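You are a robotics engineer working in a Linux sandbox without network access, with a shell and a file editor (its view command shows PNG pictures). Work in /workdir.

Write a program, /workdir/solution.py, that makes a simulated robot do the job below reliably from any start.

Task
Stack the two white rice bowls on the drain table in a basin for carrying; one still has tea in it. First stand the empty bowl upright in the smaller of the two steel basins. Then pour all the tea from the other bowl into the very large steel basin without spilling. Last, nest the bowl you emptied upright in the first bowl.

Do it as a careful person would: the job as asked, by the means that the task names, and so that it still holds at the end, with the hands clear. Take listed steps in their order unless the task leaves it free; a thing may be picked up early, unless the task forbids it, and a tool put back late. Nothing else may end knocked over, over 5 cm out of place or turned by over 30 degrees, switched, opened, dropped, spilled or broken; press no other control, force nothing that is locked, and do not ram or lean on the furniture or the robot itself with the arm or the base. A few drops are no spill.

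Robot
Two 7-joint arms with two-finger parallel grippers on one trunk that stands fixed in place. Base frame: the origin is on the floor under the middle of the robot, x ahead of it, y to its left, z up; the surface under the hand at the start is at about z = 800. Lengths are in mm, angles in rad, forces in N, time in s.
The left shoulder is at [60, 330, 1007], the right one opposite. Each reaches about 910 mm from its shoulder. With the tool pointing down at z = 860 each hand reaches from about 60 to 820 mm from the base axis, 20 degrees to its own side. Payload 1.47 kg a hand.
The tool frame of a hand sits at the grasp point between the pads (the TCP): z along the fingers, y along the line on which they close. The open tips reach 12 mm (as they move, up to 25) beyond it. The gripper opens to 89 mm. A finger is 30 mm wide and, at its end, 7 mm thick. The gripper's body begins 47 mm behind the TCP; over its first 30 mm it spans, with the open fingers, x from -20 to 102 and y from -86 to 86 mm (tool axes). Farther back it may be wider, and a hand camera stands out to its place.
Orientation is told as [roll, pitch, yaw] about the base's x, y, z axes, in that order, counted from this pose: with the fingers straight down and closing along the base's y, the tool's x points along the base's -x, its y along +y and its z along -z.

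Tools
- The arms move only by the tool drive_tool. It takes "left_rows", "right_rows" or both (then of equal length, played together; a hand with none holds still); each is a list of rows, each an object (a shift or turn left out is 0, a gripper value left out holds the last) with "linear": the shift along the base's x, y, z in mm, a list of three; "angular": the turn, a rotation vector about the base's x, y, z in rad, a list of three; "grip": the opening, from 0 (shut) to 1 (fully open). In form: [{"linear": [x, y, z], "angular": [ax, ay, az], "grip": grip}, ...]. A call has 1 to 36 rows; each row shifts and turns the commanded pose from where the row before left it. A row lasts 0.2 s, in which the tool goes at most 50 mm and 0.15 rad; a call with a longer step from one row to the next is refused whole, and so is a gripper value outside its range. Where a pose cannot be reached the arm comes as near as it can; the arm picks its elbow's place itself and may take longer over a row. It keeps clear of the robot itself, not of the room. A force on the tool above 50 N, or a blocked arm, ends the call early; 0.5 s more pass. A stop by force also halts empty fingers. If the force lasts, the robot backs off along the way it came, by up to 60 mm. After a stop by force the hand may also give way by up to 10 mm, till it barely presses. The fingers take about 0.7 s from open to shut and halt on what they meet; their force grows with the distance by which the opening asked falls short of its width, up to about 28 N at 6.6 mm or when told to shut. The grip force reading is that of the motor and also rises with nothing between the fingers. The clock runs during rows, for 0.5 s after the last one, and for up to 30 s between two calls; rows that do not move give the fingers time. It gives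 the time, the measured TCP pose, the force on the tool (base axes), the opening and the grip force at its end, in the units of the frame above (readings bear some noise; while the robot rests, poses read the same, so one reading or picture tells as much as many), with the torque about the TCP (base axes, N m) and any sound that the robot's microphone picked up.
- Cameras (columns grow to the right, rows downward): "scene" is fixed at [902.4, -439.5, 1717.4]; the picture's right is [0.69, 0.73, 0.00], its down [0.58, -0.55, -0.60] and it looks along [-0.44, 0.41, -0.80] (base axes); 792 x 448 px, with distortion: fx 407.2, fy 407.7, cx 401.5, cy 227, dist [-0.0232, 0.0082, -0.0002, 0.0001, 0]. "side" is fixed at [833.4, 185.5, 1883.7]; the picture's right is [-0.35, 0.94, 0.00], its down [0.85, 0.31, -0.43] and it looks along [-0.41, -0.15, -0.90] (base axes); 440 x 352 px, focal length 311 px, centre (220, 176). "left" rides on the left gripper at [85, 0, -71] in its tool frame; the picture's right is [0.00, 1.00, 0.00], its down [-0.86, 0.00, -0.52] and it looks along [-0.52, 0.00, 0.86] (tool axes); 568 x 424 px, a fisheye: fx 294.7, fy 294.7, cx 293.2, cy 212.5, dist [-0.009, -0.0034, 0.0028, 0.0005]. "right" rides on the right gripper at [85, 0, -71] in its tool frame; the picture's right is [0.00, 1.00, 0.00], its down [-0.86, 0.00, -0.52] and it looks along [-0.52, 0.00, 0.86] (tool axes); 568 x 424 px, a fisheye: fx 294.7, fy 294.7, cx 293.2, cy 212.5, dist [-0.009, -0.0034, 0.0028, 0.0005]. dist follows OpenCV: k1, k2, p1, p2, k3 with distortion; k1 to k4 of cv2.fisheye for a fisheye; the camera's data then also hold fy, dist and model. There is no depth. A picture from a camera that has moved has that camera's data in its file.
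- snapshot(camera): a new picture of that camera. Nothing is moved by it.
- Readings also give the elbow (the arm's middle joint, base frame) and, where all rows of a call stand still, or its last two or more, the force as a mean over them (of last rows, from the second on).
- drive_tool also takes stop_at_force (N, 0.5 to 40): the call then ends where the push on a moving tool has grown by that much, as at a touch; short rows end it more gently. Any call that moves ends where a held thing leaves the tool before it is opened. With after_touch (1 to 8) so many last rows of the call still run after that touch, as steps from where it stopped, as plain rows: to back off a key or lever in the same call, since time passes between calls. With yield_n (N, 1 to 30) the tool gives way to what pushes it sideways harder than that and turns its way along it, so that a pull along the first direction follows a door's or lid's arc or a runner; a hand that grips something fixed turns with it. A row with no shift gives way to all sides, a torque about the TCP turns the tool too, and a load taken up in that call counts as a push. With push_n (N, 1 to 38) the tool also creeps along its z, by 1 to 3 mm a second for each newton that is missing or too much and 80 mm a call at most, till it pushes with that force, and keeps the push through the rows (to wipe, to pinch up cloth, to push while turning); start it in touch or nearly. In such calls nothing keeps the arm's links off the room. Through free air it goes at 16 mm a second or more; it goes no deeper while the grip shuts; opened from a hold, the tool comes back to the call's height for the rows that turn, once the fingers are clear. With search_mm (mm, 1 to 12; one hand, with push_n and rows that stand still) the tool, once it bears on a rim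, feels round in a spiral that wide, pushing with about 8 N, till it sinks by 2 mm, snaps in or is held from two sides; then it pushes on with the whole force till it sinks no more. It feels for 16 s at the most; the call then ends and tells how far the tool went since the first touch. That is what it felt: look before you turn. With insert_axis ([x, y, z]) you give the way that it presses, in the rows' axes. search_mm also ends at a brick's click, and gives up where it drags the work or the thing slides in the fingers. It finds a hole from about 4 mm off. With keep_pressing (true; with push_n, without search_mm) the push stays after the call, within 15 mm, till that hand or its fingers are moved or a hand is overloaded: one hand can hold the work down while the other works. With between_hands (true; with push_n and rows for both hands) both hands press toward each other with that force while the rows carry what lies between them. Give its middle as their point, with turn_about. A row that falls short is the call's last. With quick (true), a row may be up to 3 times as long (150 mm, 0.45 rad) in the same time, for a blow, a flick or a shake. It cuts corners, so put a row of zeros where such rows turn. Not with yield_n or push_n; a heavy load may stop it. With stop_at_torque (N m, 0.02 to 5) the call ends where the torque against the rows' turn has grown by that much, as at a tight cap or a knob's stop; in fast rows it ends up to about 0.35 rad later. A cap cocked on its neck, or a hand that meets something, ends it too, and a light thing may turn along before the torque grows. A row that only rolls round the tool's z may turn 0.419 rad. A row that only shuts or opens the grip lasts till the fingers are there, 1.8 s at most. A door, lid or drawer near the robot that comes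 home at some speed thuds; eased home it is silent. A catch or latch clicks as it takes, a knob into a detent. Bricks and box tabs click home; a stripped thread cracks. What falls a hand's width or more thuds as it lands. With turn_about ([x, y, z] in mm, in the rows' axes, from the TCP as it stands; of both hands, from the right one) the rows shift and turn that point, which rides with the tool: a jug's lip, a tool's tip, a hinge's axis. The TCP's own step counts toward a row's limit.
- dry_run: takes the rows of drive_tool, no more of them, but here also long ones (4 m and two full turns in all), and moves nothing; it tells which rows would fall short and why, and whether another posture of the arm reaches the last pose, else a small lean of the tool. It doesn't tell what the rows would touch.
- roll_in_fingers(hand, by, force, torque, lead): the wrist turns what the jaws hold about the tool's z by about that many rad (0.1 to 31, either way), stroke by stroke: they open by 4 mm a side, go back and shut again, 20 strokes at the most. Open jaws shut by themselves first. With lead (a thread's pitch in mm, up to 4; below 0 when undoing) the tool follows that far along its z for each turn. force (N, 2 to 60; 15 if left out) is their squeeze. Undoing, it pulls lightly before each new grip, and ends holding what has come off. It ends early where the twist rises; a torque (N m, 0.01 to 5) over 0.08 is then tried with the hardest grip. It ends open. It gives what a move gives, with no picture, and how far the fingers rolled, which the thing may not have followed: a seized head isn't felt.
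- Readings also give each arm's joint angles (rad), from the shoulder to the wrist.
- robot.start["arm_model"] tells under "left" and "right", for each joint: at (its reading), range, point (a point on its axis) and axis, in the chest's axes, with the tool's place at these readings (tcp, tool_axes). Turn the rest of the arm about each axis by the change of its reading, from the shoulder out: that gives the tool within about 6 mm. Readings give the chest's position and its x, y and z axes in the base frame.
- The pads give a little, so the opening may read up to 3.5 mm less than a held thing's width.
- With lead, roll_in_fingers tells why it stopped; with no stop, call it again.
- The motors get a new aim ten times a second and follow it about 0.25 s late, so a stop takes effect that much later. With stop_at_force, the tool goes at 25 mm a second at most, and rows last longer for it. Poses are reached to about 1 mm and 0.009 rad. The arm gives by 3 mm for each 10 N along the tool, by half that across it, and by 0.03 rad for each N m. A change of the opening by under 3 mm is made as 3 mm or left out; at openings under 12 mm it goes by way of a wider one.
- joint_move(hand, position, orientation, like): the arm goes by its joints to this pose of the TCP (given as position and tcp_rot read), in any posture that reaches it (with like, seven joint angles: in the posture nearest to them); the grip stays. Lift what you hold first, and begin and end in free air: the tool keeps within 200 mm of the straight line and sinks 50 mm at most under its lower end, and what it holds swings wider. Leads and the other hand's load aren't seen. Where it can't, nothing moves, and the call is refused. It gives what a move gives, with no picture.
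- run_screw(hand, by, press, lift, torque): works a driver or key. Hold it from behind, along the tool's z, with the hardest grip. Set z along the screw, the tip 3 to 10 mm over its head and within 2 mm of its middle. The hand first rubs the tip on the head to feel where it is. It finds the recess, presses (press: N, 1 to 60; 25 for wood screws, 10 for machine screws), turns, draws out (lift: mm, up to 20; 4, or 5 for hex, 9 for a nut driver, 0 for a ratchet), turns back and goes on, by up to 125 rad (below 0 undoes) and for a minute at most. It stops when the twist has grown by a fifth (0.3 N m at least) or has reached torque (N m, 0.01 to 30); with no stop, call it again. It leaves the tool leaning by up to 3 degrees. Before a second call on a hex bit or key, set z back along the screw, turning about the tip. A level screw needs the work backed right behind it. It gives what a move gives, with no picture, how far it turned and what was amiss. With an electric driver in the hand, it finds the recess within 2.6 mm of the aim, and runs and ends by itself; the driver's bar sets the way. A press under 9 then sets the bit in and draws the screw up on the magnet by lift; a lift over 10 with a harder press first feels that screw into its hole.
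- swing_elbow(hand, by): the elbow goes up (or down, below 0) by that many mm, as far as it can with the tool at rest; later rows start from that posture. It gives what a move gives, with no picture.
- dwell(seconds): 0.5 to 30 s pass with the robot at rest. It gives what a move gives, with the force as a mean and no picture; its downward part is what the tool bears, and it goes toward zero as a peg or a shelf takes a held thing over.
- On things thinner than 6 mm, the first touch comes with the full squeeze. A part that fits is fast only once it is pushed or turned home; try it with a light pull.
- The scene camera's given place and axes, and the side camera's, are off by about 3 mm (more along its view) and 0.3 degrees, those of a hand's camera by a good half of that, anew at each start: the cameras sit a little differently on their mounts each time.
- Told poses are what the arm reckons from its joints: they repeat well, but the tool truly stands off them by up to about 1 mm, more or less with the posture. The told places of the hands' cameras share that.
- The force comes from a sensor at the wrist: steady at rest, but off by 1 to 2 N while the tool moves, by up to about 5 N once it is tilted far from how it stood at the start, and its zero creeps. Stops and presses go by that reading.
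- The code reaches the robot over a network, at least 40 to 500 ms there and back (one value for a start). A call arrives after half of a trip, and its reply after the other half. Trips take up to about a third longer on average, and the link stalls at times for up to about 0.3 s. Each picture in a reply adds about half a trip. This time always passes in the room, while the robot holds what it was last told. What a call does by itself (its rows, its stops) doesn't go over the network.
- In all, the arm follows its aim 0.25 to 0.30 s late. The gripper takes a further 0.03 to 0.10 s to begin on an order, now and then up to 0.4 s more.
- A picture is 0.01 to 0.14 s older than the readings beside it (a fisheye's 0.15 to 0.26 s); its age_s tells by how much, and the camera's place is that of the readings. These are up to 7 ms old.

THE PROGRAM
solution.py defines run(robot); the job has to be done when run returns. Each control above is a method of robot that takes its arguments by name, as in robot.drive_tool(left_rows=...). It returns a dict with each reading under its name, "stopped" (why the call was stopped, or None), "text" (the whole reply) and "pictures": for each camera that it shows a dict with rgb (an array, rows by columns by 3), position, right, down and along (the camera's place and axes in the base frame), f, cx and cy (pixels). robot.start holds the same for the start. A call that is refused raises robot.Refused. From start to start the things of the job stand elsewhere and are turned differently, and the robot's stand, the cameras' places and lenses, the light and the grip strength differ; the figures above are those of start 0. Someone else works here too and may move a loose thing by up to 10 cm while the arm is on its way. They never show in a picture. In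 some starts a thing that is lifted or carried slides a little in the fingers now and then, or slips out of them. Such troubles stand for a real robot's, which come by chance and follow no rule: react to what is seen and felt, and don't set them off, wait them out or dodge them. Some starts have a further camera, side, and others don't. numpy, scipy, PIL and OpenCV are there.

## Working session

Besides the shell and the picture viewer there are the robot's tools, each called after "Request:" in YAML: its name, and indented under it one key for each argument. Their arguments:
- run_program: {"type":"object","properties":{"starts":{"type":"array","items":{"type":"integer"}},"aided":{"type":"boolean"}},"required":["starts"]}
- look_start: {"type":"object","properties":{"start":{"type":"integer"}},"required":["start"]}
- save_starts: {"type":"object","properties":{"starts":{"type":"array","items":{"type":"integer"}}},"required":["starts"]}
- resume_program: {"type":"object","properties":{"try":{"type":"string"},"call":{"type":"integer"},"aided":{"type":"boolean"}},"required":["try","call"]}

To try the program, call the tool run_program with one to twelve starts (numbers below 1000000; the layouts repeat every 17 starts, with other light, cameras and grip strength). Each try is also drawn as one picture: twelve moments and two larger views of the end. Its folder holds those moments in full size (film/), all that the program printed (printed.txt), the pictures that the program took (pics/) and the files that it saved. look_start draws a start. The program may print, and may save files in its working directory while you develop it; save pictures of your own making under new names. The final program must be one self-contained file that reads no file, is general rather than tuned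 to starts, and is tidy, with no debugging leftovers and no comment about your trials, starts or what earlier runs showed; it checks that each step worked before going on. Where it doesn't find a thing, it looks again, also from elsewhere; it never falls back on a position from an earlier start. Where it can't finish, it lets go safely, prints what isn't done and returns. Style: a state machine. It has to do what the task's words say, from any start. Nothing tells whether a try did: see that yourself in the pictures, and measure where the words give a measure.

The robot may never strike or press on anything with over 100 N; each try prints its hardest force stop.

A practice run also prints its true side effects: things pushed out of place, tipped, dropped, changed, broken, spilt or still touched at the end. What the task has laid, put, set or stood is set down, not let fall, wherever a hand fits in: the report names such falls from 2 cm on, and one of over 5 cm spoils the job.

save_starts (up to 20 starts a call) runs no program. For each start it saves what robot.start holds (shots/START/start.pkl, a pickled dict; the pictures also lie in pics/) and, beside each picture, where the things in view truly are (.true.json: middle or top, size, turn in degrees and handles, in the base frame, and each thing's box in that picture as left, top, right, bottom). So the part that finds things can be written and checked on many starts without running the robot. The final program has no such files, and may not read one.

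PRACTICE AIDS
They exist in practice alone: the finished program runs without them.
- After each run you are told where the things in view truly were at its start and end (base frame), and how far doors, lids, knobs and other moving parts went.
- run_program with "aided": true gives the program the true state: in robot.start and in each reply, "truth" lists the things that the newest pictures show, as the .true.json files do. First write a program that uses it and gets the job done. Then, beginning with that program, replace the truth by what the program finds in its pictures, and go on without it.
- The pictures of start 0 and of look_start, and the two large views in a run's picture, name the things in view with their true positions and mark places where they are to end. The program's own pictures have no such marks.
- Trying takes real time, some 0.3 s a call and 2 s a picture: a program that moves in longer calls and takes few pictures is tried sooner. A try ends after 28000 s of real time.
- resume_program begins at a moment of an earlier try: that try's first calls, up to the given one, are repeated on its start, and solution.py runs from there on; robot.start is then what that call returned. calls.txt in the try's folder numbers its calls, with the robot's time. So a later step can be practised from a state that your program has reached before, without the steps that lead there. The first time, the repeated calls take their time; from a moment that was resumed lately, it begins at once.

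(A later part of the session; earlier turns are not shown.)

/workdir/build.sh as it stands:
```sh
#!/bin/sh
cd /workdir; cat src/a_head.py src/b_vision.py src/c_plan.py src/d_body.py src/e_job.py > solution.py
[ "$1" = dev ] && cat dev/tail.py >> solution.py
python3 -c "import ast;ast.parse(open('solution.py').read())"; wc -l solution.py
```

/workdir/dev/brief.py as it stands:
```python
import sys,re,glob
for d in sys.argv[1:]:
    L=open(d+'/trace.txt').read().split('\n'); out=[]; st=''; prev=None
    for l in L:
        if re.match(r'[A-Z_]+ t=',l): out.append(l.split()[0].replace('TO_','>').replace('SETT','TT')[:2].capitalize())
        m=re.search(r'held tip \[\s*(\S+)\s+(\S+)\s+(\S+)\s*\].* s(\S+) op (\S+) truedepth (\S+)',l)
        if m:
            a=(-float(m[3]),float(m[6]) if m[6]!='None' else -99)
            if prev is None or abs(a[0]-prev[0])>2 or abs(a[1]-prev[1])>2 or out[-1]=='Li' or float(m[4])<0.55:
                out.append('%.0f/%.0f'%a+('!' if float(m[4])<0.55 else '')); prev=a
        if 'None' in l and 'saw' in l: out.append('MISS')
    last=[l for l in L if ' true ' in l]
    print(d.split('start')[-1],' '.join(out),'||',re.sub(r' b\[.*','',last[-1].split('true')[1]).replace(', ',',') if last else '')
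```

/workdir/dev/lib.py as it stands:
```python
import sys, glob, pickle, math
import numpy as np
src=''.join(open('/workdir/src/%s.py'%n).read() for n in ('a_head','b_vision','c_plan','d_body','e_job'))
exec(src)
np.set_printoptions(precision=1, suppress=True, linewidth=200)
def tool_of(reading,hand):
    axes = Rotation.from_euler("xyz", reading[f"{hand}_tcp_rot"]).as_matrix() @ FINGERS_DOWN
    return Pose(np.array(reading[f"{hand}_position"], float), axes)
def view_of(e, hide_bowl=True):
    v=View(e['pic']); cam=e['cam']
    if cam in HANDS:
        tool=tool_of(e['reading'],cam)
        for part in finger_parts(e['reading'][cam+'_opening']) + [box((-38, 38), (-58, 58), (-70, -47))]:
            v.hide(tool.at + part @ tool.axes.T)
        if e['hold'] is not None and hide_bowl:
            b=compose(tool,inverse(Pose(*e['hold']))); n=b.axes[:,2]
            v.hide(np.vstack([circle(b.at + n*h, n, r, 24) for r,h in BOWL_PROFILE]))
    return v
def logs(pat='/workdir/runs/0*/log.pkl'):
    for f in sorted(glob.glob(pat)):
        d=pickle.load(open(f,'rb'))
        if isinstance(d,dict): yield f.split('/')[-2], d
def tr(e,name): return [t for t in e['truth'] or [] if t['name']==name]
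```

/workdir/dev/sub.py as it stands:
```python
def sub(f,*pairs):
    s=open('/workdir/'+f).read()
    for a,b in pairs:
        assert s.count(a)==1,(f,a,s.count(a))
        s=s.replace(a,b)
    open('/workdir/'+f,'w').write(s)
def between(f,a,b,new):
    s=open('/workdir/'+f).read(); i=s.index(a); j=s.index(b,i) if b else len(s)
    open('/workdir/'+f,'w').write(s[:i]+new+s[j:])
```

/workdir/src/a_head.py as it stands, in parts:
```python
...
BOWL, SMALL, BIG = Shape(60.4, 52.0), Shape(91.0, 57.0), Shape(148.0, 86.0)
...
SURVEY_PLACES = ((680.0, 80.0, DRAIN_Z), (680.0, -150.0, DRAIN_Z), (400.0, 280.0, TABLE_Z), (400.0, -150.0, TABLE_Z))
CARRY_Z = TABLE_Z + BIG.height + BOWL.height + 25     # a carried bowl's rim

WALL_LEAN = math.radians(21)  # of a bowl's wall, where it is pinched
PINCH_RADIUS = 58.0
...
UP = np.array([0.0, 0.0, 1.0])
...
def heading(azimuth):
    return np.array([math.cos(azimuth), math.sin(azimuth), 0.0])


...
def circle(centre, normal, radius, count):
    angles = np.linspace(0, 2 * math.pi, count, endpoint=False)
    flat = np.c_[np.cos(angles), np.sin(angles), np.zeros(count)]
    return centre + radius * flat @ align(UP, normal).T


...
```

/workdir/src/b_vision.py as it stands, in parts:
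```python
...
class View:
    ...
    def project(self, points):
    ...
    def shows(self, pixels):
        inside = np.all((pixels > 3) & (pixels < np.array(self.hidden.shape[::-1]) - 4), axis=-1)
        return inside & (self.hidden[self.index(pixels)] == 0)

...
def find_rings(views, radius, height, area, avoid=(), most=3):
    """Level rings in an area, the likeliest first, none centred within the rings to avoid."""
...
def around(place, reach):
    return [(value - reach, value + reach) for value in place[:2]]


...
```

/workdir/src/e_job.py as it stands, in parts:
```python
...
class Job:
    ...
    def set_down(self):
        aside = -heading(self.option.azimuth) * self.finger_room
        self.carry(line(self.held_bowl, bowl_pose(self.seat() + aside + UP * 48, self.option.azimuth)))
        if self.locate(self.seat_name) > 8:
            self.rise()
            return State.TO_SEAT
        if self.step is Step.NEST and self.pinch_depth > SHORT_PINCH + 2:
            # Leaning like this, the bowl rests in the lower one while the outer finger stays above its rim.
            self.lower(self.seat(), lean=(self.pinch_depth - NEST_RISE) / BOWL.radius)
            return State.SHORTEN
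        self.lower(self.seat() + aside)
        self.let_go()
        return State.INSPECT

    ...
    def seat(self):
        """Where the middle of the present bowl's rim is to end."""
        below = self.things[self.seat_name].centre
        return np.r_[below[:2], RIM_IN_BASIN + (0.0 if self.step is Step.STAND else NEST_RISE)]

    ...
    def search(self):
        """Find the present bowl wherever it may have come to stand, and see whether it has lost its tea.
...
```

View /workdir/pics/m.png

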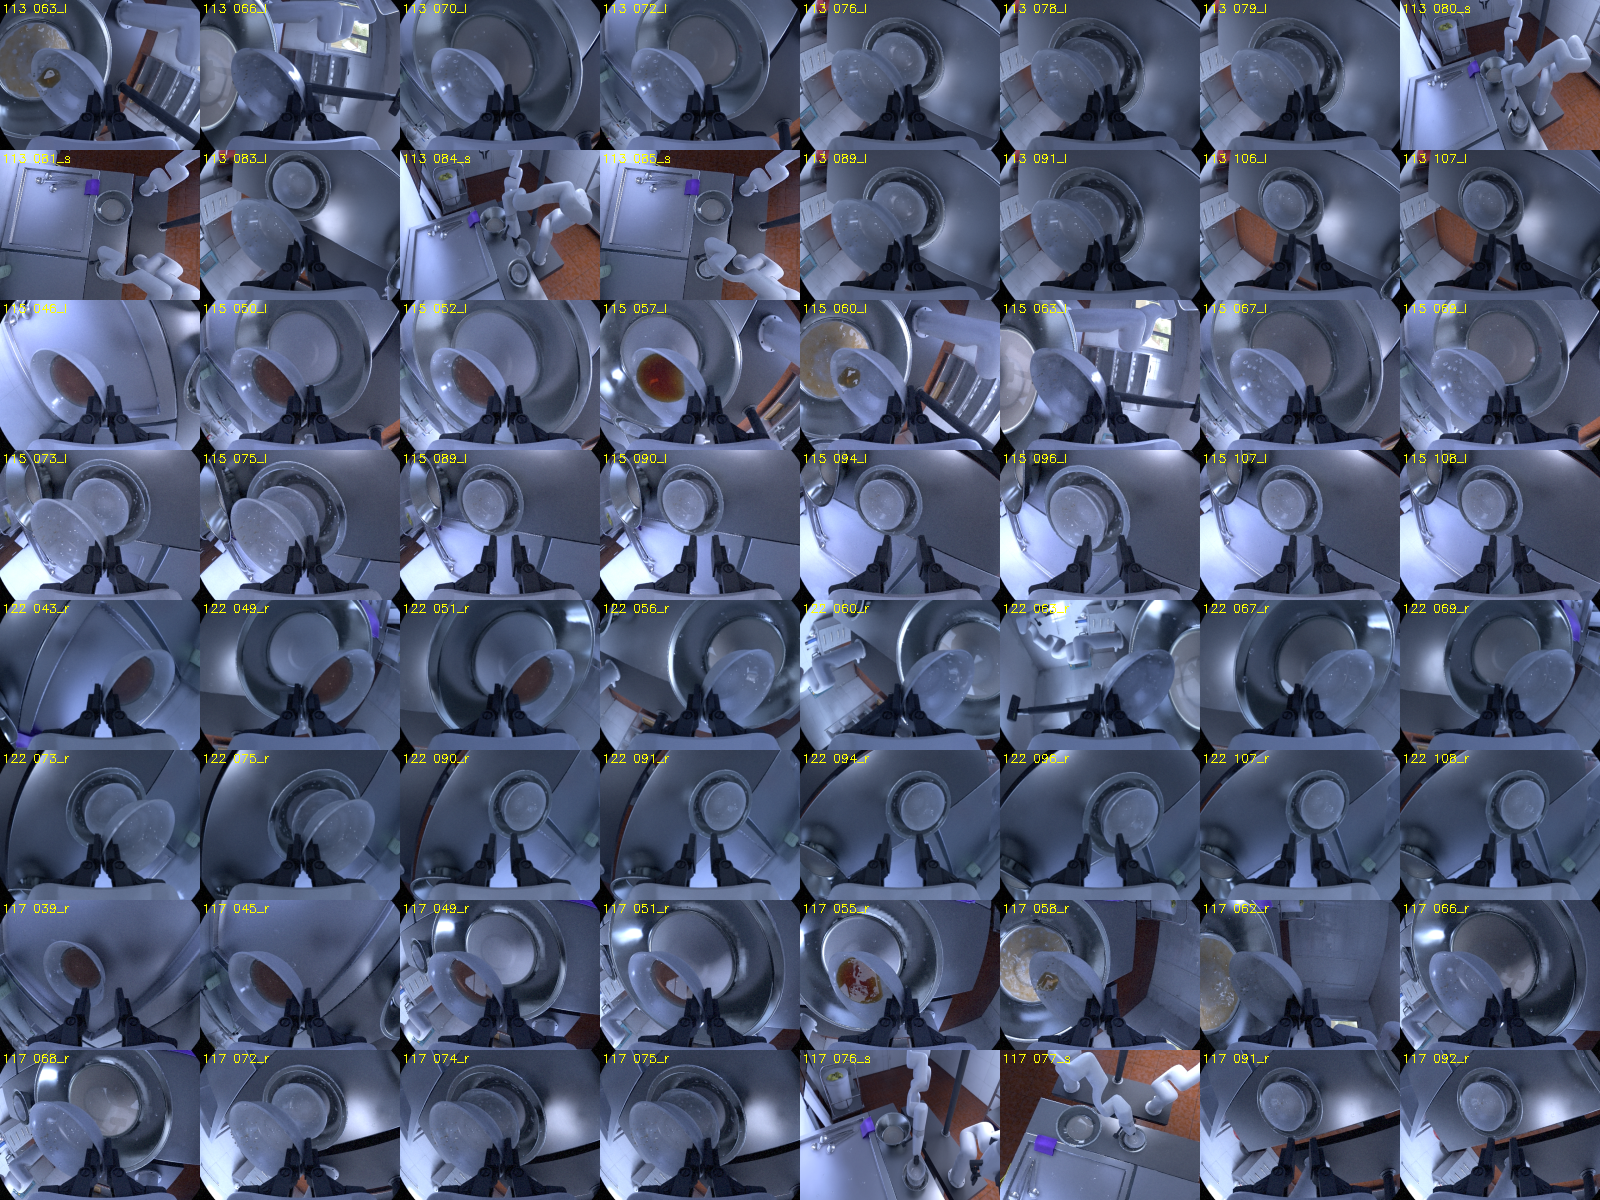

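```bash
cd /workdir && for f in runs/022_*/trace.txt runs/024_*/trace.txt runs/021_*/trace.txt; do python3 - $f <<'EOF'
import sys,re
L=open(sys.argv[1]).read().split('\n'); st=None; out=[]
for l in L:
    if l and not l.startswith(' '): st=l.split()[0]
    if st in('SET_DOWN','POUR') and l.strip().startswith('saw'):
        out.append(st[:3]+' '+l.split()[1]+' '+l.split()[-1])
print(sys.argv[1][5:16],' | '.join(out))
EOF
done
```

```text
022_start29 SET small s0.74 | POU big s0.74 | SET empty s0.62
022_start30 SET small s0.72 | POU big s0.67 | SET empty s0.74
022_start31 SET small s0.71 | POU big s0.71 | SET empty s0.60
022_start32 SET small s0.82 | POU big s0.68 | SET empty s0.53
022_start33 SET small s0.77 | POU big s0.75 | SET empty s0.70
022_start34 SET small s0.74 | POU big s0.71 | SET empty s0.69
022_start35 SET small s0.62 | POU big s0.70 | SET empty s0.64
022_start36 SET small s0.66 | POU big s0.67 | SET empty s0.58
022_start37 SET small s0.81 | POU big s0.78 | SET empty s0.65
022_start38 SET small s0.58 | POU big s0.77 | SET empty s0.58
022_start39 SET small s0.68 | POU big s0.67 | SET empty s0.65
022_start40 SET small s0.61 | POU big s0.75 | SET empty s0.55
024_start41 SET small s0.70
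024_start42 SET small s0.83 | POU big s0.76 | SET empty s0.73
024_start43 SET small s0.67 | POU big s0.68 | SET empty s0.77
024_start44 SET small s0.76 | POU big s0.70 | SET empty s0.76
024_start45 SET small s0.72 | POU big s0.53 | SET empty s0.61
024_start46 SET small s0.81 | POU big s0.72 | SET empty s0.56
021_start21 SET empty s0.63
```

```bash
cd /workdir && cat > dev/vis.py <<'EOF'
exec(open('/workdir/dev/lib.py').read())
for name,d in logs('/workdir/runs/022*/log.pkl'):
    for n,st,s in d['states']:
        if st=='set_down' and s['steps_done']==2:
            e=[e for e in d['log'] if e['n']>n][0]; v=view_of(e); c=np.array(s['things']['empty bowl'][0])
            fr=[v.shows(v.project(circle(c-UP*dz,UP,BOWL.radius,120))).mean() for dz in (0,10,20,30,49)]
            best=lambda dx:max([r.support for r in find_rings([v],BOWL.radius,c[2],around(c+dx,10))],default=0)
            print(name,'visible',np.round(fr,2).tolist(),'support %.2f'%best(0*UP),'elsewhere',[round(best(heading(a)*r),2) for r in (25,45) for a in (0,1.5,3,4.5)])
EOF
python3 dev/vis.py
```

```text
022_start29 visible [0.43, 0.47, 0.49, 0.52, 0.57] support 0.76 elsewhere [0.39, 0, 0, 0.47, 0.22, 0, 0, 0.26]
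022_start30 visible [0.43, 0.47, 0.5, 0.52, 0.57] support 0.74 elsewhere [0, 0.42, 0.36, 0, 0, 0.28, 0.22, 0]
022_start31 visible [0.4, 0.44, 0.46, 0.49, 0.54] support 0.59 elsewhere [0.37, 0, 0, 0.49, 0.28, 0, 0, 0.35]
022_start32 visible [0.42, 0.44, 0.47, 0.5, 0.55] support 0.53 elsewhere [0.35, 0, 0, 0.39, 0, 0, 0, 0.37]
022_start33 visible [0.43, 0.45, 0.48, 0.52, 0.56] support 0.70 elsewhere [0.45, 0, 0, 0.34, 0.21, 0, 0, 0]
022_start34 visible [0.43, 0.45, 0.48, 0.52, 0.56] support 0.69 elsewhere [0, 0.28, 0.41, 0.37, 0, 0, 0.35, 0.29]
022_start35 visible [0.42, 0.44, 0.48, 0.5, 0.55] support 0.51 elsewhere [0.34, 0.31, 0.26, 0, 0, 0.3, 0, 0]
022_start36 visible [0.42, 0.45, 0.48, 0.51, 0.56] support 0.60 elsewhere [0.35, 0, 0, 0.37, 0, 0, 0, 0.26]
022_start37 visible [0.42, 0.44, 0.47, 0.5, 0.54] support 0.70 elsewhere [0, 0.31, 0.46, 0.24, 0, 0, 0.17, 0]
022_start38 visible [0.42, 0.44, 0.47, 0.49, 0.54] support 0.59 elsewhere [0.37, 0, 0, 0.42, 0, 0, 0, 0.33]
022_start39 visible [0.42, 0.45, 0.48, 0.5, 0.55] support 0.67 elsewhere [0.48, 0, 0, 0.47, 0, 0, 0, 0]
022_start40 visible [0.41, 0.44, 0.48, 0.51, 0.55] support 0.58 elsewhere [0.35, 0, 0, 0.39, 0, 0, 0, 0.32]
```

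```bash
cd /workdir && python3 - <<'EOF'
exec(open('/workdir/dev/sub.py').read())
sub('src/e_job.py',('self.seat() + aside + UP * 48','self.seat() + aside + UP * LAST_LOOK'))
sub('src/a_head.py',('''     # a carried bowl's rim
''','''     # a carried bowl's rim
LAST_LOOK = 70.0              # this far over its seat, a held bowl still leaves half of the rim below in sight
'''))
EOF
cat > dev/stats.py <<'EOF'
import sys,re,glob,collections,numpy as np
S=collections.defaultdict(list)
for f in sorted(glob.glob(sys.argv[1]+'/trace.txt')):
    st=None
    for l in open(f):
        if l.strip() and not l.startswith(' '): st=l.split()[0]
        w=l.split()
        if w and w[0]=='saw': S[st,w[1],w[2]].append(float(w[-1][1:]) if w[-1]!='None' else 0)
        if w and w[0]=='held': S[st,'held',''].append(float(re.search(r' s(0\.\d+)',l).group(1)))
for k,v in S.items(): print(k,len(v),'lowest',sorted(v)[:5],'median %.2f'%np.median(v))
EOF
python3 dev/stats.py 'runs/022_*'; ./build.sh dev
```

```text
('APPROACH', 'empty', 'bowl') 13 lowest [0.68, 0.75, 0.78, 0.83, 0.84] median 0.85
('GRASP', 'empty', 'bowl') 14 lowest [0, 0.68, 0.69, 0.7, 0.72] median 0.76
('LIFT', 'held', '') 24 lowest [0.46, 0.52, 0.54, 0.59, 0.6] median 0.69
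('TO_SEAT', 'held', '') 24 lowest [0.45, 0.46, 0.48, 0.51, 0.56] median 0.62
('TO_SEAT', 'small', 'basin') 12 lowest [0.6, 0.63, 0.65, 0.67, 0.68] median 0.70
('SET_DOWN', 'held', '') 24 lowest [0.33, 0.38, 0.48, 0.51, 0.53] median 0.60
('SET_DOWN', 'small', 'basin') 12 lowest [0.58, 0.61, 0.62, 0.66, 0.68] median 0.71
('INSPECT', 'small', 'basin') 24 lowest [0.65, 0.66, 0.67, 0.67, 0.67] median 0.75
('INSPECT', 'empty', 'bowl') 12 lowest [0.82, 0.83, 0.85, 0.87, 0.87] median 0.88
('APPROACH', 'tea', 'bowl') 12 lowest [0.51, 0.63, 0.67, 0.7, 0.75] median 0.78
('GRASP', 'tea', 'bowl') 12 lowest [0.6, 0.61, 0.72, 0.74, 0.74] median 0.76
('TO_BIG', 'held', '') 12 lowest [0.57, 0.57, 0.63, 0.66, 0.66] median 0.68
('TO_BIG', 'big', 'basin') 12 lowest [0.65, 0.66, 0.66, 0.67, 0.73] median 0.73
('POUR', 'held', '') 72 lowest [0.4, 0.42, 0.43, 0.44, 0.45] median 0.62
('POUR', 'big', 'basin') 12 lowest [0.67, 0.67, 0.67, 0.68, 0.7] median 0.71
('TO_SEAT', 'empty', 'bowl') 12 lowest [0.81, 0.86, 0.86, 0.88, 0.88] median 0.91
('SET_DOWN', 'empty', 'bowl') 12 lowest [0.53, 0.55, 0.58, 0.58, 0.6] median 0.63
('INSPECT', 'tea', 'bowl') 12 lowest [0.81, 0.83, 0.84, 0.85, 0.85] median 0.86
1383 solution.py
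```

Request:
run_program:
  starts: [47,48,49,50,51,52,53,54,55,56,57,58]
  aided: true

```text
start 47: the program ran to its end; ended at 167 s after 70 calls; force stops 0; side effects: none; picture: runs/030_start47/film.png
truly, at the start (base frame, mm): white rice bowl middle [631.0, -152.0, 795.0], turned 98.0 degrees; steel basin middle [385.0, 142.0, 829.0], turned 87.0 degrees; white rice bowl middle [650.0, 11.0, 795.0], turned 157.0 degrees; big steel basin middle [340.0, -140.0, 843.0], turned -90.0 degrees; bowl top [631.0, -152.0, 777.0], turned 98.0 degrees
truly, at the end (base frame, mm): white rice bowl middle [388.0, 137.0, 831.0], turned 65.0 degrees; steel basin middle [385.0, 142.0, 829.0], turned 87.0 degrees; white rice bowl middle [388.0, 138.0, 843.0], turned 98.0 degrees; big steel basin middle [340.0, -140.0, 843.0], turned -90.0 degrees; bowl top [388.0, 137.0, 813.0], turned 65.0 degrees
Done: the tea is in the big basin and the bowls are stacked in the small one.

start 48: the program ran to its end; ended at 180 s after 71 calls; force stops 0; side effects: none; picture: runs/030_start48/film.png
truly, at the start (base frame, mm): white rice bowl middle [631.0, -52.0, 795.0], turned 98.0 degrees; steel basin middle [367.0, 371.0, 829.0], turned -41.0 degrees; white rice bowl middle [625.0, 135.0, 795.0], turned 137.0 degrees; big steel basin middle [340.0, -40.0, 843.0], turned -90.0 degrees; bowl top [631.0, -52.0, 777.0], turned 98.0 degrees; purple cloth middle [535.0, -229.0, 797.0], its own corners [[474.0, -157.0, 801.0], [471.0, -163.0, 804.0], [470.0, -165.0, 807.0], [482.0, -157.0, 810.0]], 25% lying open
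truly, at the end (base frame, mm): white rice bowl middle [369.0, 374.0, 831.0], turned 120.0 degrees; steel basin middle [367.0, 371.0, 829.0], turned -41.0 degrees; white rice bowl middle [369.0, 374.0, 840.0], turned 142.0 degrees; big steel basin middle [340.0, -40.0, 843.0], turned -90.0 degrees; bowl top [369.0, 374.0, 813.0], turned 120.0 degrees
Done: the tea is in the big basin and the bowls are stacked in the small one.

start 49: the program ran to its end; ended at 166 s after 69 calls; force stops 0; side effects: none; picture: runs/030_start49/film.png
truly, at the start (base frame, mm): white rice bowl middle [681.0, -152.0, 795.0], turned 98.0 degrees; steel basin middle [373.0, 227.0, 829.0], turned 168.0 degrees; white rice bowl middle [715.0, 8.0, 795.0], turned 163.0 degrees; big steel basin middle [390.0, -140.0, 843.0], turned -90.0 degrees; bowl top [681.0, -152.0, 777.0], turned 98.0 degrees
truly, at the end (base frame, mm): white rice bowl middle [376.0, 229.0, 831.0], turned 102.0 degrees; steel basin middle [373.0, 227.0, 829.0], turned 168.0 degrees; white rice bowl middle [375.0, 228.0, 843.0], turned -162.0 degrees; big steel basin middle [390.0, -140.0, 843.0], turned -90.0 degrees; bowl top [376.0, 229.0, 813.0], turned 102.0 degrees
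Done: the tea is in the big basin and the bowls are stacked in the small one.

start 50: the program ran to its end; ended at 180 s after 71 calls; force stops 0; side effects: none; picture: runs/030_start50/film.png
truly, at the start (base frame, mm): white rice bowl middle [681.0, -152.0, 795.0], turned 98.0 degrees; steel basin middle [408.0, 333.0, 829.0], turned 87.0 degrees; white rice bowl middle [689.0, 30.0, 795.0], turned -91.0 degrees; big steel basin middle [390.0, -140.0, 843.0], turned -90.0 degrees; bowl top [681.0, -152.0, 777.0], turned 98.0 degrees
truly, at the end (base frame, mm): white rice bowl middle [410.0, 336.0, 831.0], turned 104.0 degrees; steel basin middle [408.0, 333.0, 829.0], turned 87.0 degrees; white rice bowl middle [409.0, 335.0, 842.0], turned -56.0 degrees; big steel basin middle [390.0, -140.0, 843.0], turned -90.0 degrees; bowl top [410.0, 336.0, 813.0], turned 104.0 degrees
Done: the tea is in the big basin and the bowls are stacked in the small one.

start 51: the program ran to its end; ended at 187 s after 73 calls; force stops 0; side effects: none; picture: runs/030_start51/film.png
truly, at the start (base frame, mm): white rice bowl middle [681.0, -202.0, 795.0], turned 98.0 degrees; steel basin middle [406.0, 323.0, 829.0], turned -87.0 degrees; white rice bowl middle [822.0, 23.0, 795.0], turned -167.0 degrees; big steel basin middle [390.0, -190.0, 843.0], turned -90.0 degrees; bowl top [681.0, -202.0, 777.0], turned 98.0 degrees
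truly, at the end (base frame, mm): white rice bowl middle [411.0, 327.0, 831.0], turned 113.0 degrees; steel basin middle [406.0, 323.0, 829.0], turned -87.0 degrees; white rice bowl middle [411.0, 327.0, 840.0], turned -135.0 degrees; big steel basin middle [390.0, -190.0, 843.0], turned -90.0 degrees; bowl top [411.0, 327.0, 813.0], turned 113.0 degrees
Done: the tea is in the big basin and the bowls are stacked in the small one.

start 52: the program ran to its end; ended at 205 s after 72 calls; force stops 0; side effects: none; picture: runs/030_start52/film.png
truly, at the start (base frame, mm): white rice bowl middle [681.0, -102.0, 795.0], turned 98.0 degrees; steel basin middle [421.0, 456.0, 829.0], turned 41.0 degrees; white rice bowl middle [758.0, 57.0, 795.0], turned -174.0 degrees; big steel basin middle [390.0, -90.0, 843.0], turned -90.0 degrees; bowl top [681.0, -102.0, 777.0], turned 98.0 degrees
truly, at the end (base frame, mm): white rice bowl middle [424.0, 457.0, 831.0], turned 108.0 degrees; steel basin middle [420.0, 456.0, 829.0], turned 41.0 degrees; white rice bowl middle [424.0, 457.0, 842.0], turned 168.0 degrees; big steel basin middle [390.0, -90.0, 843.0], turned -90.0 degrees; bowl top [424.0, 457.0, 813.0], turned 108.0 degrees
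Done: the tea is in the big basin and the bowls are stacked in the small one.

start 53: the program ran to its end; ended at 179 s after 76 calls; force stops 0; side effects: none; picture: runs/030_start53/film.png
truly, at the start (base frame, mm): white rice bowl middle [643.0, -158.0, 795.0], turned 135.0 degrees; steel basin middle [370.0, 193.0, 829.0], turned 55.0 degrees; white rice bowl middle [718.0, 41.0, 795.0], turned 117.0 degrees; big steel basin middle [340.0, -190.0, 843.0], turned -90.0 degrees; bowl top [643.0, -158.0, 777.0], turned 135.0 degrees
truly, at the end (base frame, mm): white rice bowl middle [374.0, 197.0, 831.0], turned 116.0 degrees; steel basin middle [370.0, 193.0, 829.0], turned 55.0 degrees; white rice bowl middle [374.0, 196.0, 843.0], turned 167.0 degrees; big steel basin middle [340.0, -190.0, 843.0], turned -90.0 degrees; bowl top [374.0, 197.0, 813.0], turned 116.0 degrees
Done: the tea is in the big basin and the bowls are stacked in the small one.

start 54: the program ran to its end; ended at 168 s after 71 calls; force stops 0; side effects: none; picture: runs/030_start54/film.png
truly, at the start (base frame, mm): white rice bowl middle [689.0, -78.0, 795.0], turned -79.0 degrees; steel basin middle [386.0, 229.0, 829.0], turned -1.0 degrees; white rice bowl middle [641.0, 113.0, 795.0], turned -116.0 degrees; big steel basin middle [340.0, -190.0, 843.0], turned -90.0 degrees; bowl top [689.0, -78.0, 777.0], turned -79.0 degrees
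truly, at the end (base frame, mm): white rice bowl middle [388.0, 231.0, 831.0], turned -43.0 degrees; steel basin middle [386.0, 229.0, 829.0], turned -1.0 degrees; white rice bowl middle [387.0, 230.0, 843.0], turned -98.0 degrees; big steel basin middle [340.0, -190.0, 843.0], turned -90.0 degrees; bowl top [388.0, 231.0, 813.0], turned -43.0 degrees
Done: the tea is in the big basin and the bowls are stacked in the small one.

start 55: the program ran to its end; ended at 184 s after 73 calls; force stops 0; side effects: none; picture: runs/030_start55/film.png
truly, at the start (base frame, mm): white rice bowl middle [631.0, -202.0, 795.0], turned 98.0 degrees; steel basin middle [418.0, 108.0, 829.0], turned 85.0 degrees; white rice bowl middle [747.0, 92.0, 795.0], turned -165.0 degrees; big steel basin middle [340.0, -190.0, 843.0], turned -90.0 degrees; bowl top [631.0, -202.0, 777.0], turned 98.0 degrees
truly, at the end (base frame, mm): white rice bowl middle [422.0, 112.0, 831.0], turned 98.0 degrees; steel basin middle [418.0, 108.0, 829.0], turned 85.0 degrees; white rice bowl middle [422.0, 110.0, 842.0], turned -126.0 degrees; big steel basin middle [340.0, -190.0, 843.0], turned -90.0 degrees; bowl top [422.0, 112.0, 813.0], turned 98.0 degrees
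Done: the tea is in the big basin and the bowls are stacked in the small one.

start 56: the program ran to its end; ended at 188 s after 70 calls; force stops 0; side effects: none; picture: runs/030_start56/film.png
truly, at the start (base frame, mm): white rice bowl middle [681.0, -102.0, 795.0], turned 98.0 degrees; steel basin middle [492.0, 212.0, 829.0], turned 81.0 degrees; white rice bowl middle [764.0, 82.0, 795.0], turned 99.0 degrees; big steel basin middle [390.0, -90.0, 843.0], turned -90.0 degrees; bowl top [681.0, -102.0, 777.0], turned 98.0 degrees
truly, at the end (base frame, mm): white rice bowl middle [488.0, 202.0, 831.0], turned 89.0 degrees; steel basin middle [487.0, 207.0, 829.0], turned 81.0 degrees; white rice bowl middle [488.0, 202.0, 841.0], turned 114.0 degrees; big steel basin middle [390.0, -90.0, 843.0], turned -90.0 degrees; bowl top [488.0, 202.0, 813.0], turned 89.0 degrees
Done: the tea is in the big basin and the bowls are stacked in the small one.

start 57: the program ran to its end; ended at 179 s after 70 calls; force stops 0; side effects: none; picture: runs/030_start57/film.png
truly, at the start (base frame, mm): white rice bowl middle [631.0, -152.0, 795.0], turned 98.0 degrees; steel basin middle [374.0, 191.0, 829.0], turned -48.0 degrees; white rice bowl middle [686.0, 109.0, 795.0], turned 162.0 degrees; big steel basin middle [340.0, -140.0, 843.0], turned -90.0 degrees; bowl top [631.0, -152.0, 777.0], turned 98.0 degrees; purple cloth middle [535.0, -329.0, 797.0], its own corners [[474.0, -257.0, 801.0], [471.0, -263.0, 804.0], [470.0, -265.0, 807.0], [482.0, -257.0, 810.0]], 25% lying open
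truly, at the end (base frame, mm): white rice bowl middle [377.0, 194.0, 831.0], turned 99.0 degrees; steel basin middle [374.0, 191.0, 829.0], turned -48.0 degrees; white rice bowl middle [377.0, 193.0, 843.0], turned -157.0 degrees; big steel basin middle [340.0, -140.0, 843.0], turned -90.0 degrees; bowl top [377.0, 194.0, 813.0], turned 99.0 degrees
Done: the tea is in the big basin and the bowls are stacked in the small one.

start 58: the program ran to its end; ended at 177 s after 75 calls; force stops 0; side effects: none; picture: runs/030_start58/film.png
truly, at the start (base frame, mm): white rice bowl middle [731.0, -252.0, 795.0], turned 98.0 degrees; steel basin middle [500.0, 147.0, 829.0], turned -105.0 degrees; white rice bowl middle [810.0, 38.0, 795.0], turned 13.0 degrees; big steel basin middle [440.0, -240.0, 843.0], turned -90.0 degrees; bowl top [731.0, -252.0, 777.0], turned 98.0 degrees
truly, at the end (base frame, mm): white rice bowl middle [503.0, 148.0, 831.0], turned 103.0 degrees; steel basin middle [500.0, 147.0, 829.0], turned -105.0 degrees; white rice bowl middle [503.0, 148.0, 840.0], turned 35.0 degrees; big steel basin middle [440.0, -240.0, 843.0], turned -90.0 degrees; bowl top [503.0, 148.0, 813.0], turned 103.0 degrees
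The tea bowl has slid in the fingers; taking it anew. | Done: the tea is in the big basin and the bowls are stacked in the small one.
```

```bash
cd /workdir && python3 dev/stats.py 'runs/030_*'; sed -n '1,/^INSPECT/p' runs/030_start56/trace.txt | cut -c1-230; grep -A4 -m1 '^INSPECT' runs/030_start56/trace.txt; python3 dev/brief.py runs/030_* | cut -c1-250
```

```text
('APPROACH', 'empty', 'bowl') 13 lowest [0.6, 0.81, 0.82, 0.83, 0.84] median 0.85
('GRASP', 'empty', 'bowl') 14 lowest [0, 0.66, 0.7, 0.74, 0.74] median 0.79
('LIFT', 'held', '') 25 lowest [0.45, 0.53, 0.54, 0.56, 0.58] median 0.67
('TO_SEAT', 'held', '') 24 lowest [0.49, 0.5, 0.53, 0.54, 0.55] median 0.59
('TO_SEAT', 'small', 'basin') 12 lowest [0.62, 0.68, 0.7, 0.75, 0.75] median 0.77
('SET_DOWN', 'held', '') 24 lowest [0.44, 0.49, 0.54, 0.55, 0.55] median 0.62
('SET_DOWN', 'small', 'basin') 12 lowest [0.65, 0.65, 0.67, 0.67, 0.68] median 0.73
('INSPECT', 'small', 'basin') 24 lowest [0.67, 0.69, 0.7, 0.7, 0.7] median 0.78
('INSPECT', 'empty', 'bowl') 12 lowest [0.81, 0.85, 0.88, 0.88, 0.88] median 0.89
('APPROACH', 'tea', 'bowl') 12 lowest [0.53, 0.64, 0.71, 0.71, 0.78] median 0.79
('GRASP', 'tea', 'bowl') 12 lowest [0.55, 0.56, 0.61, 0.72, 0.74] median 0.76
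('TO_BIG', 'held', '') 12 lowest [0.49, 0.61, 0.62, 0.63, 0.69] median 0.70
('TO_BIG', 'big', 'basin') 12 lowest [0.7, 0.71, 0.72, 0.73, 0.74] median 0.74
('POUR', 'held', '') 72 lowest [0.4, 0.42, 0.44, 0.5, 0.52] median 0.64
('POUR', 'big', 'basin') 12 lowest [0.54, 0.65, 0.66, 0.69, 0.75] median 0.76
('TO_SEAT', 'empty', 'bowl') 12 lowest [0.83, 0.88, 0.89, 0.91, 0.91] median 0.92
('SET_DOWN', 'empty', 'bowl') 12 lowest [0.71, 0.75, 0.76, 0.79, 0.84] median 0.85
('INSPECT', 'tea', 'bowl') 12 lowest [0.82, 0.83, 0.84, 0.84, 0.87] median 0.89
true w[681, -102, 795]/0 s[492, 212, 829]/0 w[764, 82, 795]/0 b[390, -90, 843]/0
SURVEY t=0 #0 None
    all True big basin [387.4 -90.9 886. ] tilt 0.0 s0.81; small basin [488.3 210.6 857. ] tilt 0.0 s0.74; empty bowl [ 679.2 -102.3  820. ] tilt 0.0 s0.77; tea bowl [765.4  80.  820. ] tilt 0.0 s0.76
APPROACH t=0 #0 None
    saw empty bowl 1 [ 681.  -105.2  820. ] tilt 0.0 s0.86
    advance -3.7
GRASP t=19 #6 right
    saw empty bowl 1 [ 681.7 -105.   820. ] tilt 0.0 s0.81
    advance -4.0
      #9 drive_tool right 28.3 [653.1, -156.3, 820.7] F [0.8, 0.7, -0.8] op 29.7 []
LIFT t=30 #10 right
      #12 true w[669, -128, 937]/1 s[492, 212, 829]/0 w[764, 82, 795]/0 b[390, -90, 843]/0
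    held tip [ 51.2   0.3 -18.7] swing 2.1 wall 20.4 mid [ 670.9 -126.2  934.5] tilt 2.3 s0.64 op 5.1 truedepth 21.2
TO_SEAT t=35 #12 right
      #15 true w[489, 214, 940]/1 s[492, 212, 829]/0 w[764, 82, 795]/0 b[390, -90, 843]/0
    held tip [ 51.1   0.2 -18.9] swing 2.0 wall 20.6 mid [491.1 214.5 937.4] tilt 0.2 s0.55 op 5.1 truedepth 21.5
    saw small basin 1 [491.8 208.2 857. ] tilt 0.0 s0.79
SET_DOWN t=43 #15 right
      #17 true w[493, 211, 903]/1 s[492, 212, 829]/0 w[764, 82, 795]/0 b[390, -90, 843]/0
    held tip [ 53.5   0.3 -15.8] swing 2.2 wall 20.0 mid [496.4 214.4 898. ] tilt 0.6 s0.62 op 5.1 truedepth 20.8
    saw small basin 1 [491.4 205.8 857. ] tilt 0.0 s0.68
      #19 drive_tool right 53.8 [455.5, 160.6, 858.2] F [0.9, 1.1, -1.4] op 5.1 ["stopped in row 14 (right hand): the force on the tool changed by as much as was asked; the commanded pose now lies on the row's line, as far along a
INSPECT t=60 #22 right
INSPECT t=60 #22 right
      #23 true w[487, 203, 831]/0 s[487, 207, 829]/0 w[764, 82, 795]/0 b[390, -90, 843]/0
    saw small basin 1 [486.3 201.6 857. ] tilt 0.0 s0.71
    saw empty bowl 1 [487.7 197.9 856.8] tilt 0.0 s0.89
APPROACH t=60 #24 right
47 Su Ap Gr Li 20/20 >s Se In Ap Gr Li 29/28 >b Po >s Se Sh Tt In St ||  w[388,137,831]/0 s[385,142,829]/0 w[388,138,843]/2
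48 Su Ap Gr Li 19/20 >s Se 18/18 In Ap Gr Li 23/26 >b Po 20/21 >s Se Sh Tt In St ||  w[369,374,831]/0 s[367,371,829]/0 w[369,374,840]/0
49 Su Ap Gr Li 19/20 >s 19/20! Se 20/20! In Ap Gr Li 26/26 >b Po 26/26! 27/27! 28/26! 28/28! 25/26 >s Se Sh Tt In St ||  w[376,229,831]/0 s[373,227,829]/0 w[375,228,843]/3
50 Su Ap Gr Li 21/22! >s Se In Ap Gr Li 27/27 >b Po 26/26! 27/25! 27/24! 27/26 >s Se Sh Tt In St ||  w[410,336,831]/0 s[408,333,829]/0 w[409,335,842]/2
51 Su Ap Gr Li 18/20 >s Se In Ap Gr Li 29/27 >b Po >s Se Sh Tt In St ||  w[411,327,831]/0 s[406,323,829]/0 w[411,327,840]/0
52 Su Ap Gr Li 20/21 >s Se In Ap Gr Li 27/27 >b Po 25/25 >s Se Sh Tt In St ||  w[424,457,831]/0 s[420,456,829]/0 w[424,457,842]/0
53 Su Ap Gr MISS Ap Gr Li 18/20 >s Se In Ap Gr Li 27/27 >b Po >s Se Sh Tt In St ||  w[374,197,831]/0 s[370,193,829]/0 w[374,196,843]/2
54 Su Ap Gr Li 24/22 >s Se In Ap Gr Li 34/29 >b 31/27 Po 31/27! 31/27! >s Se Sh Tt In St ||  w[388,231,831]/0 s[386,229,829]/0 w[387,230,843]/0
55 Su Ap Gr Li 24/23! >s 26/23! Se 24/23 In Ap Gr Li 28/27 >b Po 28/28! >s Se Sh Tt In St ||  w[422,112,831]/0 s[418,108,829]/0 w[422,110,842]/4
56 Su Ap Gr Li 19/21 >s Se 16/21 In Ap Gr Li 26/27 >b Po 18/17 >s 16/18 Se Sh Tt In St ||  w[488,202,831]/0 s[487,207,829]/0 w[488,202,841]/1
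57 Su Ap Gr Li 19/20 >s Se In Ap Gr Li 26/27 >b Po >s 24/24 Se Sh Tt In St ||  w[377,194,831]/0 s[374,191,829]/0 w[377,193,843]/2
58 Su Ap Gr Li 23/22 >s 19/19! Se 18/18! In Ap Gr Li 27/28 >b 20/21! Po 20/21! 21/20! 9/8 8/8! De Li 24/24! >s 22/23! Se 23/23! Sh In St ||  w[503,148,831]/0 s[500,147,829]/0 w[503,148,840]/0
```

```bash
cd /workdir && ./build.sh && grep -c -i 'truth\|pickle\|EXPERIMENT' solution.py; awk 'length>120' solution.py; md5sum solution.py
```

```text
1306 solution.py
0
894c981c05a21ca3af624a1b1fc8fd19  solution.py
```

Request:
run_program:
  starts: [7001,7002,7003,7004,7005,7006,7007,7008,7009,7010,7011,7012]

```text
start 7001: the program ran to its end; ended at 193 s after 86 calls; force stops 0; side effects: none; picture: runs/031_start7001/film.png
truly, at the start (base frame, mm): white rice bowl middle [631.0, -52.0, 795.0], turned 98.0 degrees; steel basin middle [367.0, 371.0, 829.0], turned -41.0 degrees; white rice bowl middle [625.0, 135.0, 795.0], turned 137.0 degrees; big steel basin middle [340.0, -40.0, 843.0], turned -90.0 degrees; bowl top [631.0, -52.0, 777.0], turned 98.0 degrees
truly, at the end (base frame, mm): white rice bowl middle [362.0, 366.0, 831.0], turned 122.0 degrees; steel basin middle [366.0, 370.0, 829.0], turned -41.0 degrees; white rice bowl middle [362.0, 366.0, 840.0], turned 145.0 degrees; big steel basin middle [340.0, -40.0, 843.0], turned -90.0 degrees; bowl top [362.0, 366.0, 813.0], turned 122.0 degrees
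The upper bowl leans a little; seating it anew.
Done: the tea is in the big basin and the bowls are stacked in the small one.

start 7002: the program ran to its end; ended at 170 s after 69 calls; force stops 0; side effects: none; picture: runs/031_start7002/film.png
truly, at the start (base frame, mm): white rice bowl middle [681.0, -152.0, 795.0], turned 98.0 degrees; steel basin middle [373.0, 227.0, 829.0], turned 168.0 degrees; white rice bowl middle [715.0, 8.0, 795.0], turned 163.0 degrees; big steel basin middle [390.0, -140.0, 843.0], turned -90.0 degrees; bowl top [681.0, -152.0, 777.0], turned 98.0 degrees
truly, at the end (base frame, mm): white rice bowl middle [376.0, 230.0, 831.0], turned 100.0 degrees; steel basin middle [373.0, 227.0, 829.0], turned 168.0 degrees; white rice bowl middle [376.0, 229.0, 843.0], turned -161.0 degrees; big steel basin middle [390.0, -140.0, 843.0], turned -90.0 degrees; bowl top [376.0, 230.0, 813.0], turned 100.0 degrees
Done: the tea is in the big basin and the bowls are stacked in the small one.

start 7003: the program ran to its end; ended at 174 s after 71 calls; force stops 0; side effects: none; picture: runs/031_start7003/film.png
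truly, at the start (base frame, mm): white rice bowl middle [681.0, -152.0, 795.0], turned 98.0 degrees; steel basin middle [408.0, 333.0, 829.0], turned 87.0 degrees; white rice bowl middle [689.0, 30.0, 795.0], turned -91.0 degrees; big steel basin middle [390.0, -140.0, 843.0], turned -90.0 degrees; bowl top [681.0, -152.0, 777.0], turned 98.0 degrees
truly, at the end (base frame, mm): white rice bowl middle [410.0, 333.0, 831.0], turned 100.0 degrees; steel basin middle [408.0, 333.0, 829.0], turned 87.0 degrees; white rice bowl middle [410.0, 333.0, 841.0], turned -60.0 degrees; big steel basin middle [390.0, -140.0, 843.0], turned -90.0 degrees; bowl top [410.0, 333.0, 813.0], turned 100.0 degrees
Done: the tea is in the big basin and the bowls are stacked in the small one.

start 7004: the program ran to its end; ended at 207 s after 72 calls; force stops 0; side effects: none; picture: runs/031_start7004/film.png
truly, at the start (base frame, mm): white rice bowl middle [681.0, -202.0, 795.0], turned 98.0 degrees; steel basin middle [406.0, 323.0, 829.0], turned -87.0 degrees; white rice bowl middle [822.0, 23.0, 795.0], turned -167.0 degrees; big steel basin middle [390.0, -190.0, 843.0], turned -90.0 degrees; bowl top [681.0, -202.0, 777.0], turned 98.0 degrees
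truly, at the end (base frame, mm): white rice bowl middle [409.0, 326.0, 831.0], turned 109.0 degrees; steel basin middle [406.0, 323.0, 829.0], turned -87.0 degrees; white rice bowl middle [409.0, 325.0, 843.0], turned -130.0 degrees; big steel basin middle [390.0, -190.0, 843.0], turned -90.0 degrees; bowl top [409.0, 326.0, 813.0], turned 109.0 degrees
Done: the tea is in the big basin and the bowls are stacked in the small one.

start 7005: the program ran to its end; ended at 182 s after 72 calls; force stops 0; side effects: none; picture: runs/031_start7005/film.png
truly, at the start (base frame, mm): white rice bowl middle [681.0, -102.0, 795.0], turned 98.0 degrees; steel basin middle [421.0, 456.0, 829.0], turned 41.0 degrees; white rice bowl middle [758.0, 57.0, 795.0], turned -174.0 degrees; big steel basin middle [390.0, -90.0, 843.0], turned -90.0 degrees; bowl top [681.0, -102.0, 777.0], turned 98.0 degrees
truly, at the end (base frame, mm): white rice bowl middle [423.0, 455.0, 831.0], turned 109.0 degrees; steel basin middle [421.0, 456.0, 829.0], turned 41.0 degrees; white rice bowl middle [423.0, 455.0, 843.0], turned 139.0 degrees; big steel basin middle [390.0, -90.0, 843.0], turned -90.0 degrees; bowl top [423.0, 455.0, 813.0], turned 109.0 degrees
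Done: the tea is in the big basin and the bowls are stacked in the small one.

start 7006: the program ran to its end; ended at 166 s after 64 calls; force stops 0; side effects: none; picture: runs/031_start7006/film.png
truly, at the start (base frame, mm): white rice bowl middle [643.0, -158.0, 795.0], turned 135.0 degrees; steel basin middle [370.0, 193.0, 829.0], turned 55.0 degrees; white rice bowl middle [718.0, 41.0, 795.0], turned 117.0 degrees; big steel basin middle [340.0, -190.0, 843.0], turned -90.0 degrees; bowl top [643.0, -158.0, 777.0], turned 135.0 degrees
truly, at the end (base frame, mm): white rice bowl middle [374.0, 197.0, 831.0], turned 138.0 degrees; steel basin middle [370.0, 193.0, 829.0], turned 55.0 degrees; white rice bowl middle [374.0, 197.0, 841.0], turned 163.0 degrees; big steel basin middle [340.0, -190.0, 843.0], turned -90.0 degrees; bowl top [374.0, 197.0, 813.0], turned 138.0 degrees
Done: the tea is in the big basin and the bowls are stacked in the small one.

start 7007: the program ran to its end; ended at 173 s after 69 calls; force stops 0; side effects: none; picture: runs/031_start7007/film.png
truly, at the start (base frame, mm): white rice bowl middle [689.0, -78.0, 795.0], turned -79.0 degrees; steel basin middle [386.0, 229.0, 829.0], turned -1.0 degrees; white rice bowl middle [641.0, 113.0, 795.0], turned -116.0 degrees; big steel basin middle [340.0, -190.0, 843.0], turned -90.0 degrees; bowl top [689.0, -78.0, 777.0], turned -79.0 degrees
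truly, at the end (base frame, mm): white rice bowl middle [391.0, 233.0, 831.0], turned -45.0 degrees; steel basin middle [386.0, 229.0, 829.0], turned -1.0 degrees; white rice bowl middle [391.0, 233.0, 840.0], turned -112.0 degrees; big steel basin middle [340.0, -190.0, 843.0], turned -90.0 degrees; bowl top [391.0, 233.0, 813.0], turned -45.0 degrees
Done: the tea is in the big basin and the bowls are stacked in the small one.

start 7008: the program ran to its end; ended at 186 s after 71 calls; force stops 0; side effects: none; picture: runs/031_start7008/film.png
truly, at the start (base frame, mm): white rice bowl middle [631.0, -202.0, 795.0], turned 98.0 degrees; steel basin middle [418.0, 108.0, 829.0], turned 85.0 degrees; white rice bowl middle [747.0, 92.0, 795.0], turned -165.0 degrees; big steel basin middle [340.0, -190.0, 843.0], turned -90.0 degrees; bowl top [631.0, -202.0, 777.0], turned 98.0 degrees
truly, at the end (base frame, mm): white rice bowl middle [418.0, 106.0, 831.0], turned 95.0 degrees; steel basin middle [417.0, 107.0, 829.0], turned 85.0 degrees; white rice bowl middle [418.0, 104.0, 843.0], turned -125.0 degrees; big steel basin middle [340.0, -190.0, 843.0], turned -90.0 degrees; bowl top [418.0, 106.0, 813.0], turned 95.0 degrees
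Done: the tea is in the big basin and the bowls are stacked in the small one.

start 7009: the program ran to its end; ended at 174 s after 71 calls; force stops 0; side effects: none; picture: runs/031_start7009/film.png
truly, at the start (base frame, mm): white rice bowl middle [681.0, -102.0, 795.0], turned 98.0 degrees; steel basin middle [492.0, 212.0, 829.0], turned 81.0 degrees; white rice bowl middle [764.0, 82.0, 795.0], turned 99.0 degrees; big steel basin middle [390.0, -90.0, 843.0], turned -90.0 degrees; bowl top [681.0, -102.0, 777.0], turned 98.0 degrees
truly, at the end (base frame, mm): white rice bowl middle [493.0, 213.0, 831.0], turned 90.0 degrees; steel basin middle [491.0, 211.0, 829.0], turned 81.0 degrees; white rice bowl middle [493.0, 213.0, 843.0], turned 123.0 degrees; big steel basin middle [390.0, -90.0, 843.0], turned -90.0 degrees; bowl top [493.0, 213.0, 813.0], turned 90.0 degrees
Done: the tea is in the big basin and the bowls are stacked in the small one.

start 7010: the program ran to its end; ended at 165 s after 69 calls; force stops 0; side effects: none; picture: runs/031_start7010/film.png
truly, at the start (base frame, mm): white rice bowl middle [631.0, -152.0, 795.0], turned 98.0 degrees; steel basin middle [374.0, 191.0, 829.0], turned -48.0 degrees; white rice bowl middle [686.0, 109.0, 795.0], turned 162.0 degrees; big steel basin middle [340.0, -140.0, 843.0], turned -90.0 degrees; bowl top [631.0, -152.0, 777.0], turned 98.0 degrees
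truly, at the end (base frame, mm): white rice bowl middle [379.0, 193.0, 831.0], turned 98.0 degrees; steel basin middle [374.0, 191.0, 829.0], turned -48.0 degrees; white rice bowl middle [379.0, 192.0, 843.0], turned -155.0 degrees; big steel basin middle [340.0, -140.0, 843.0], turned -90.0 degrees; bowl top [379.0, 193.0, 813.0], turned 98.0 degrees
Done: the tea is in the big basin and the bowls are stacked in the small one.

start 7011: the program ran to its end; ended at 166 s after 71 calls; force stops 0; side effects: none; picture: runs/031_start7011/film.png
truly, at the start (base frame, mm): white rice bowl middle [731.0, -252.0, 795.0], turned 98.0 degrees; steel basin middle [500.0, 147.0, 829.0], turned -105.0 degrees; white rice bowl middle [810.0, 38.0, 795.0], turned 13.0 degrees; big steel basin middle [440.0, -240.0, 843.0], turned -90.0 degrees; bowl top [731.0, -252.0, 777.0], turned 98.0 degrees
truly, at the end (base frame, mm): white rice bowl middle [502.0, 146.0, 831.0], turned 100.0 degrees; steel basin middle [499.0, 146.0, 829.0], turned -105.0 degrees; white rice bowl middle [501.0, 144.0, 843.0], turned 37.0 degrees; big steel basin middle [440.0, -240.0, 843.0], turned -90.0 degrees; bowl top [502.0, 146.0, 813.0], turned 100.0 degrees
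Done: the tea is in the big basin and the bowls are stacked in the small one.

start 7012: the program ran to its end; ended at 198 s after 85 calls; force stops 0; side effects: none; picture: runs/031_start7012/film.png
truly, at the start (base frame, mm): white rice bowl middle [731.0, -152.0, 795.0], turned 98.0 degrees; steel basin middle [469.0, 180.0, 829.0], turned -82.0 degrees; white rice bowl middle [729.0, 61.0, 795.0], turned 94.0 degrees; big steel basin middle [440.0, -140.0, 843.0], turned -90.0 degrees; bowl top [731.0, -152.0, 777.0], turned 98.0 degrees
truly, at the end (base frame, mm): white rice bowl middle [468.0, 186.0, 831.0], turned 96.0 degrees; steel basin middle [469.0, 180.0, 829.0], turned -82.0 degrees; white rice bowl middle [468.0, 186.0, 840.0], turned 118.0 degrees; big steel basin middle [440.0, -140.0, 843.0], turned -90.0 degrees; bowl top [468.0, 186.0, 813.0], turned 96.0 degrees
The upper bowl leans a little; seating it anew.
Done: the tea is in the big basin and the bowls are stacked in the small one.
```

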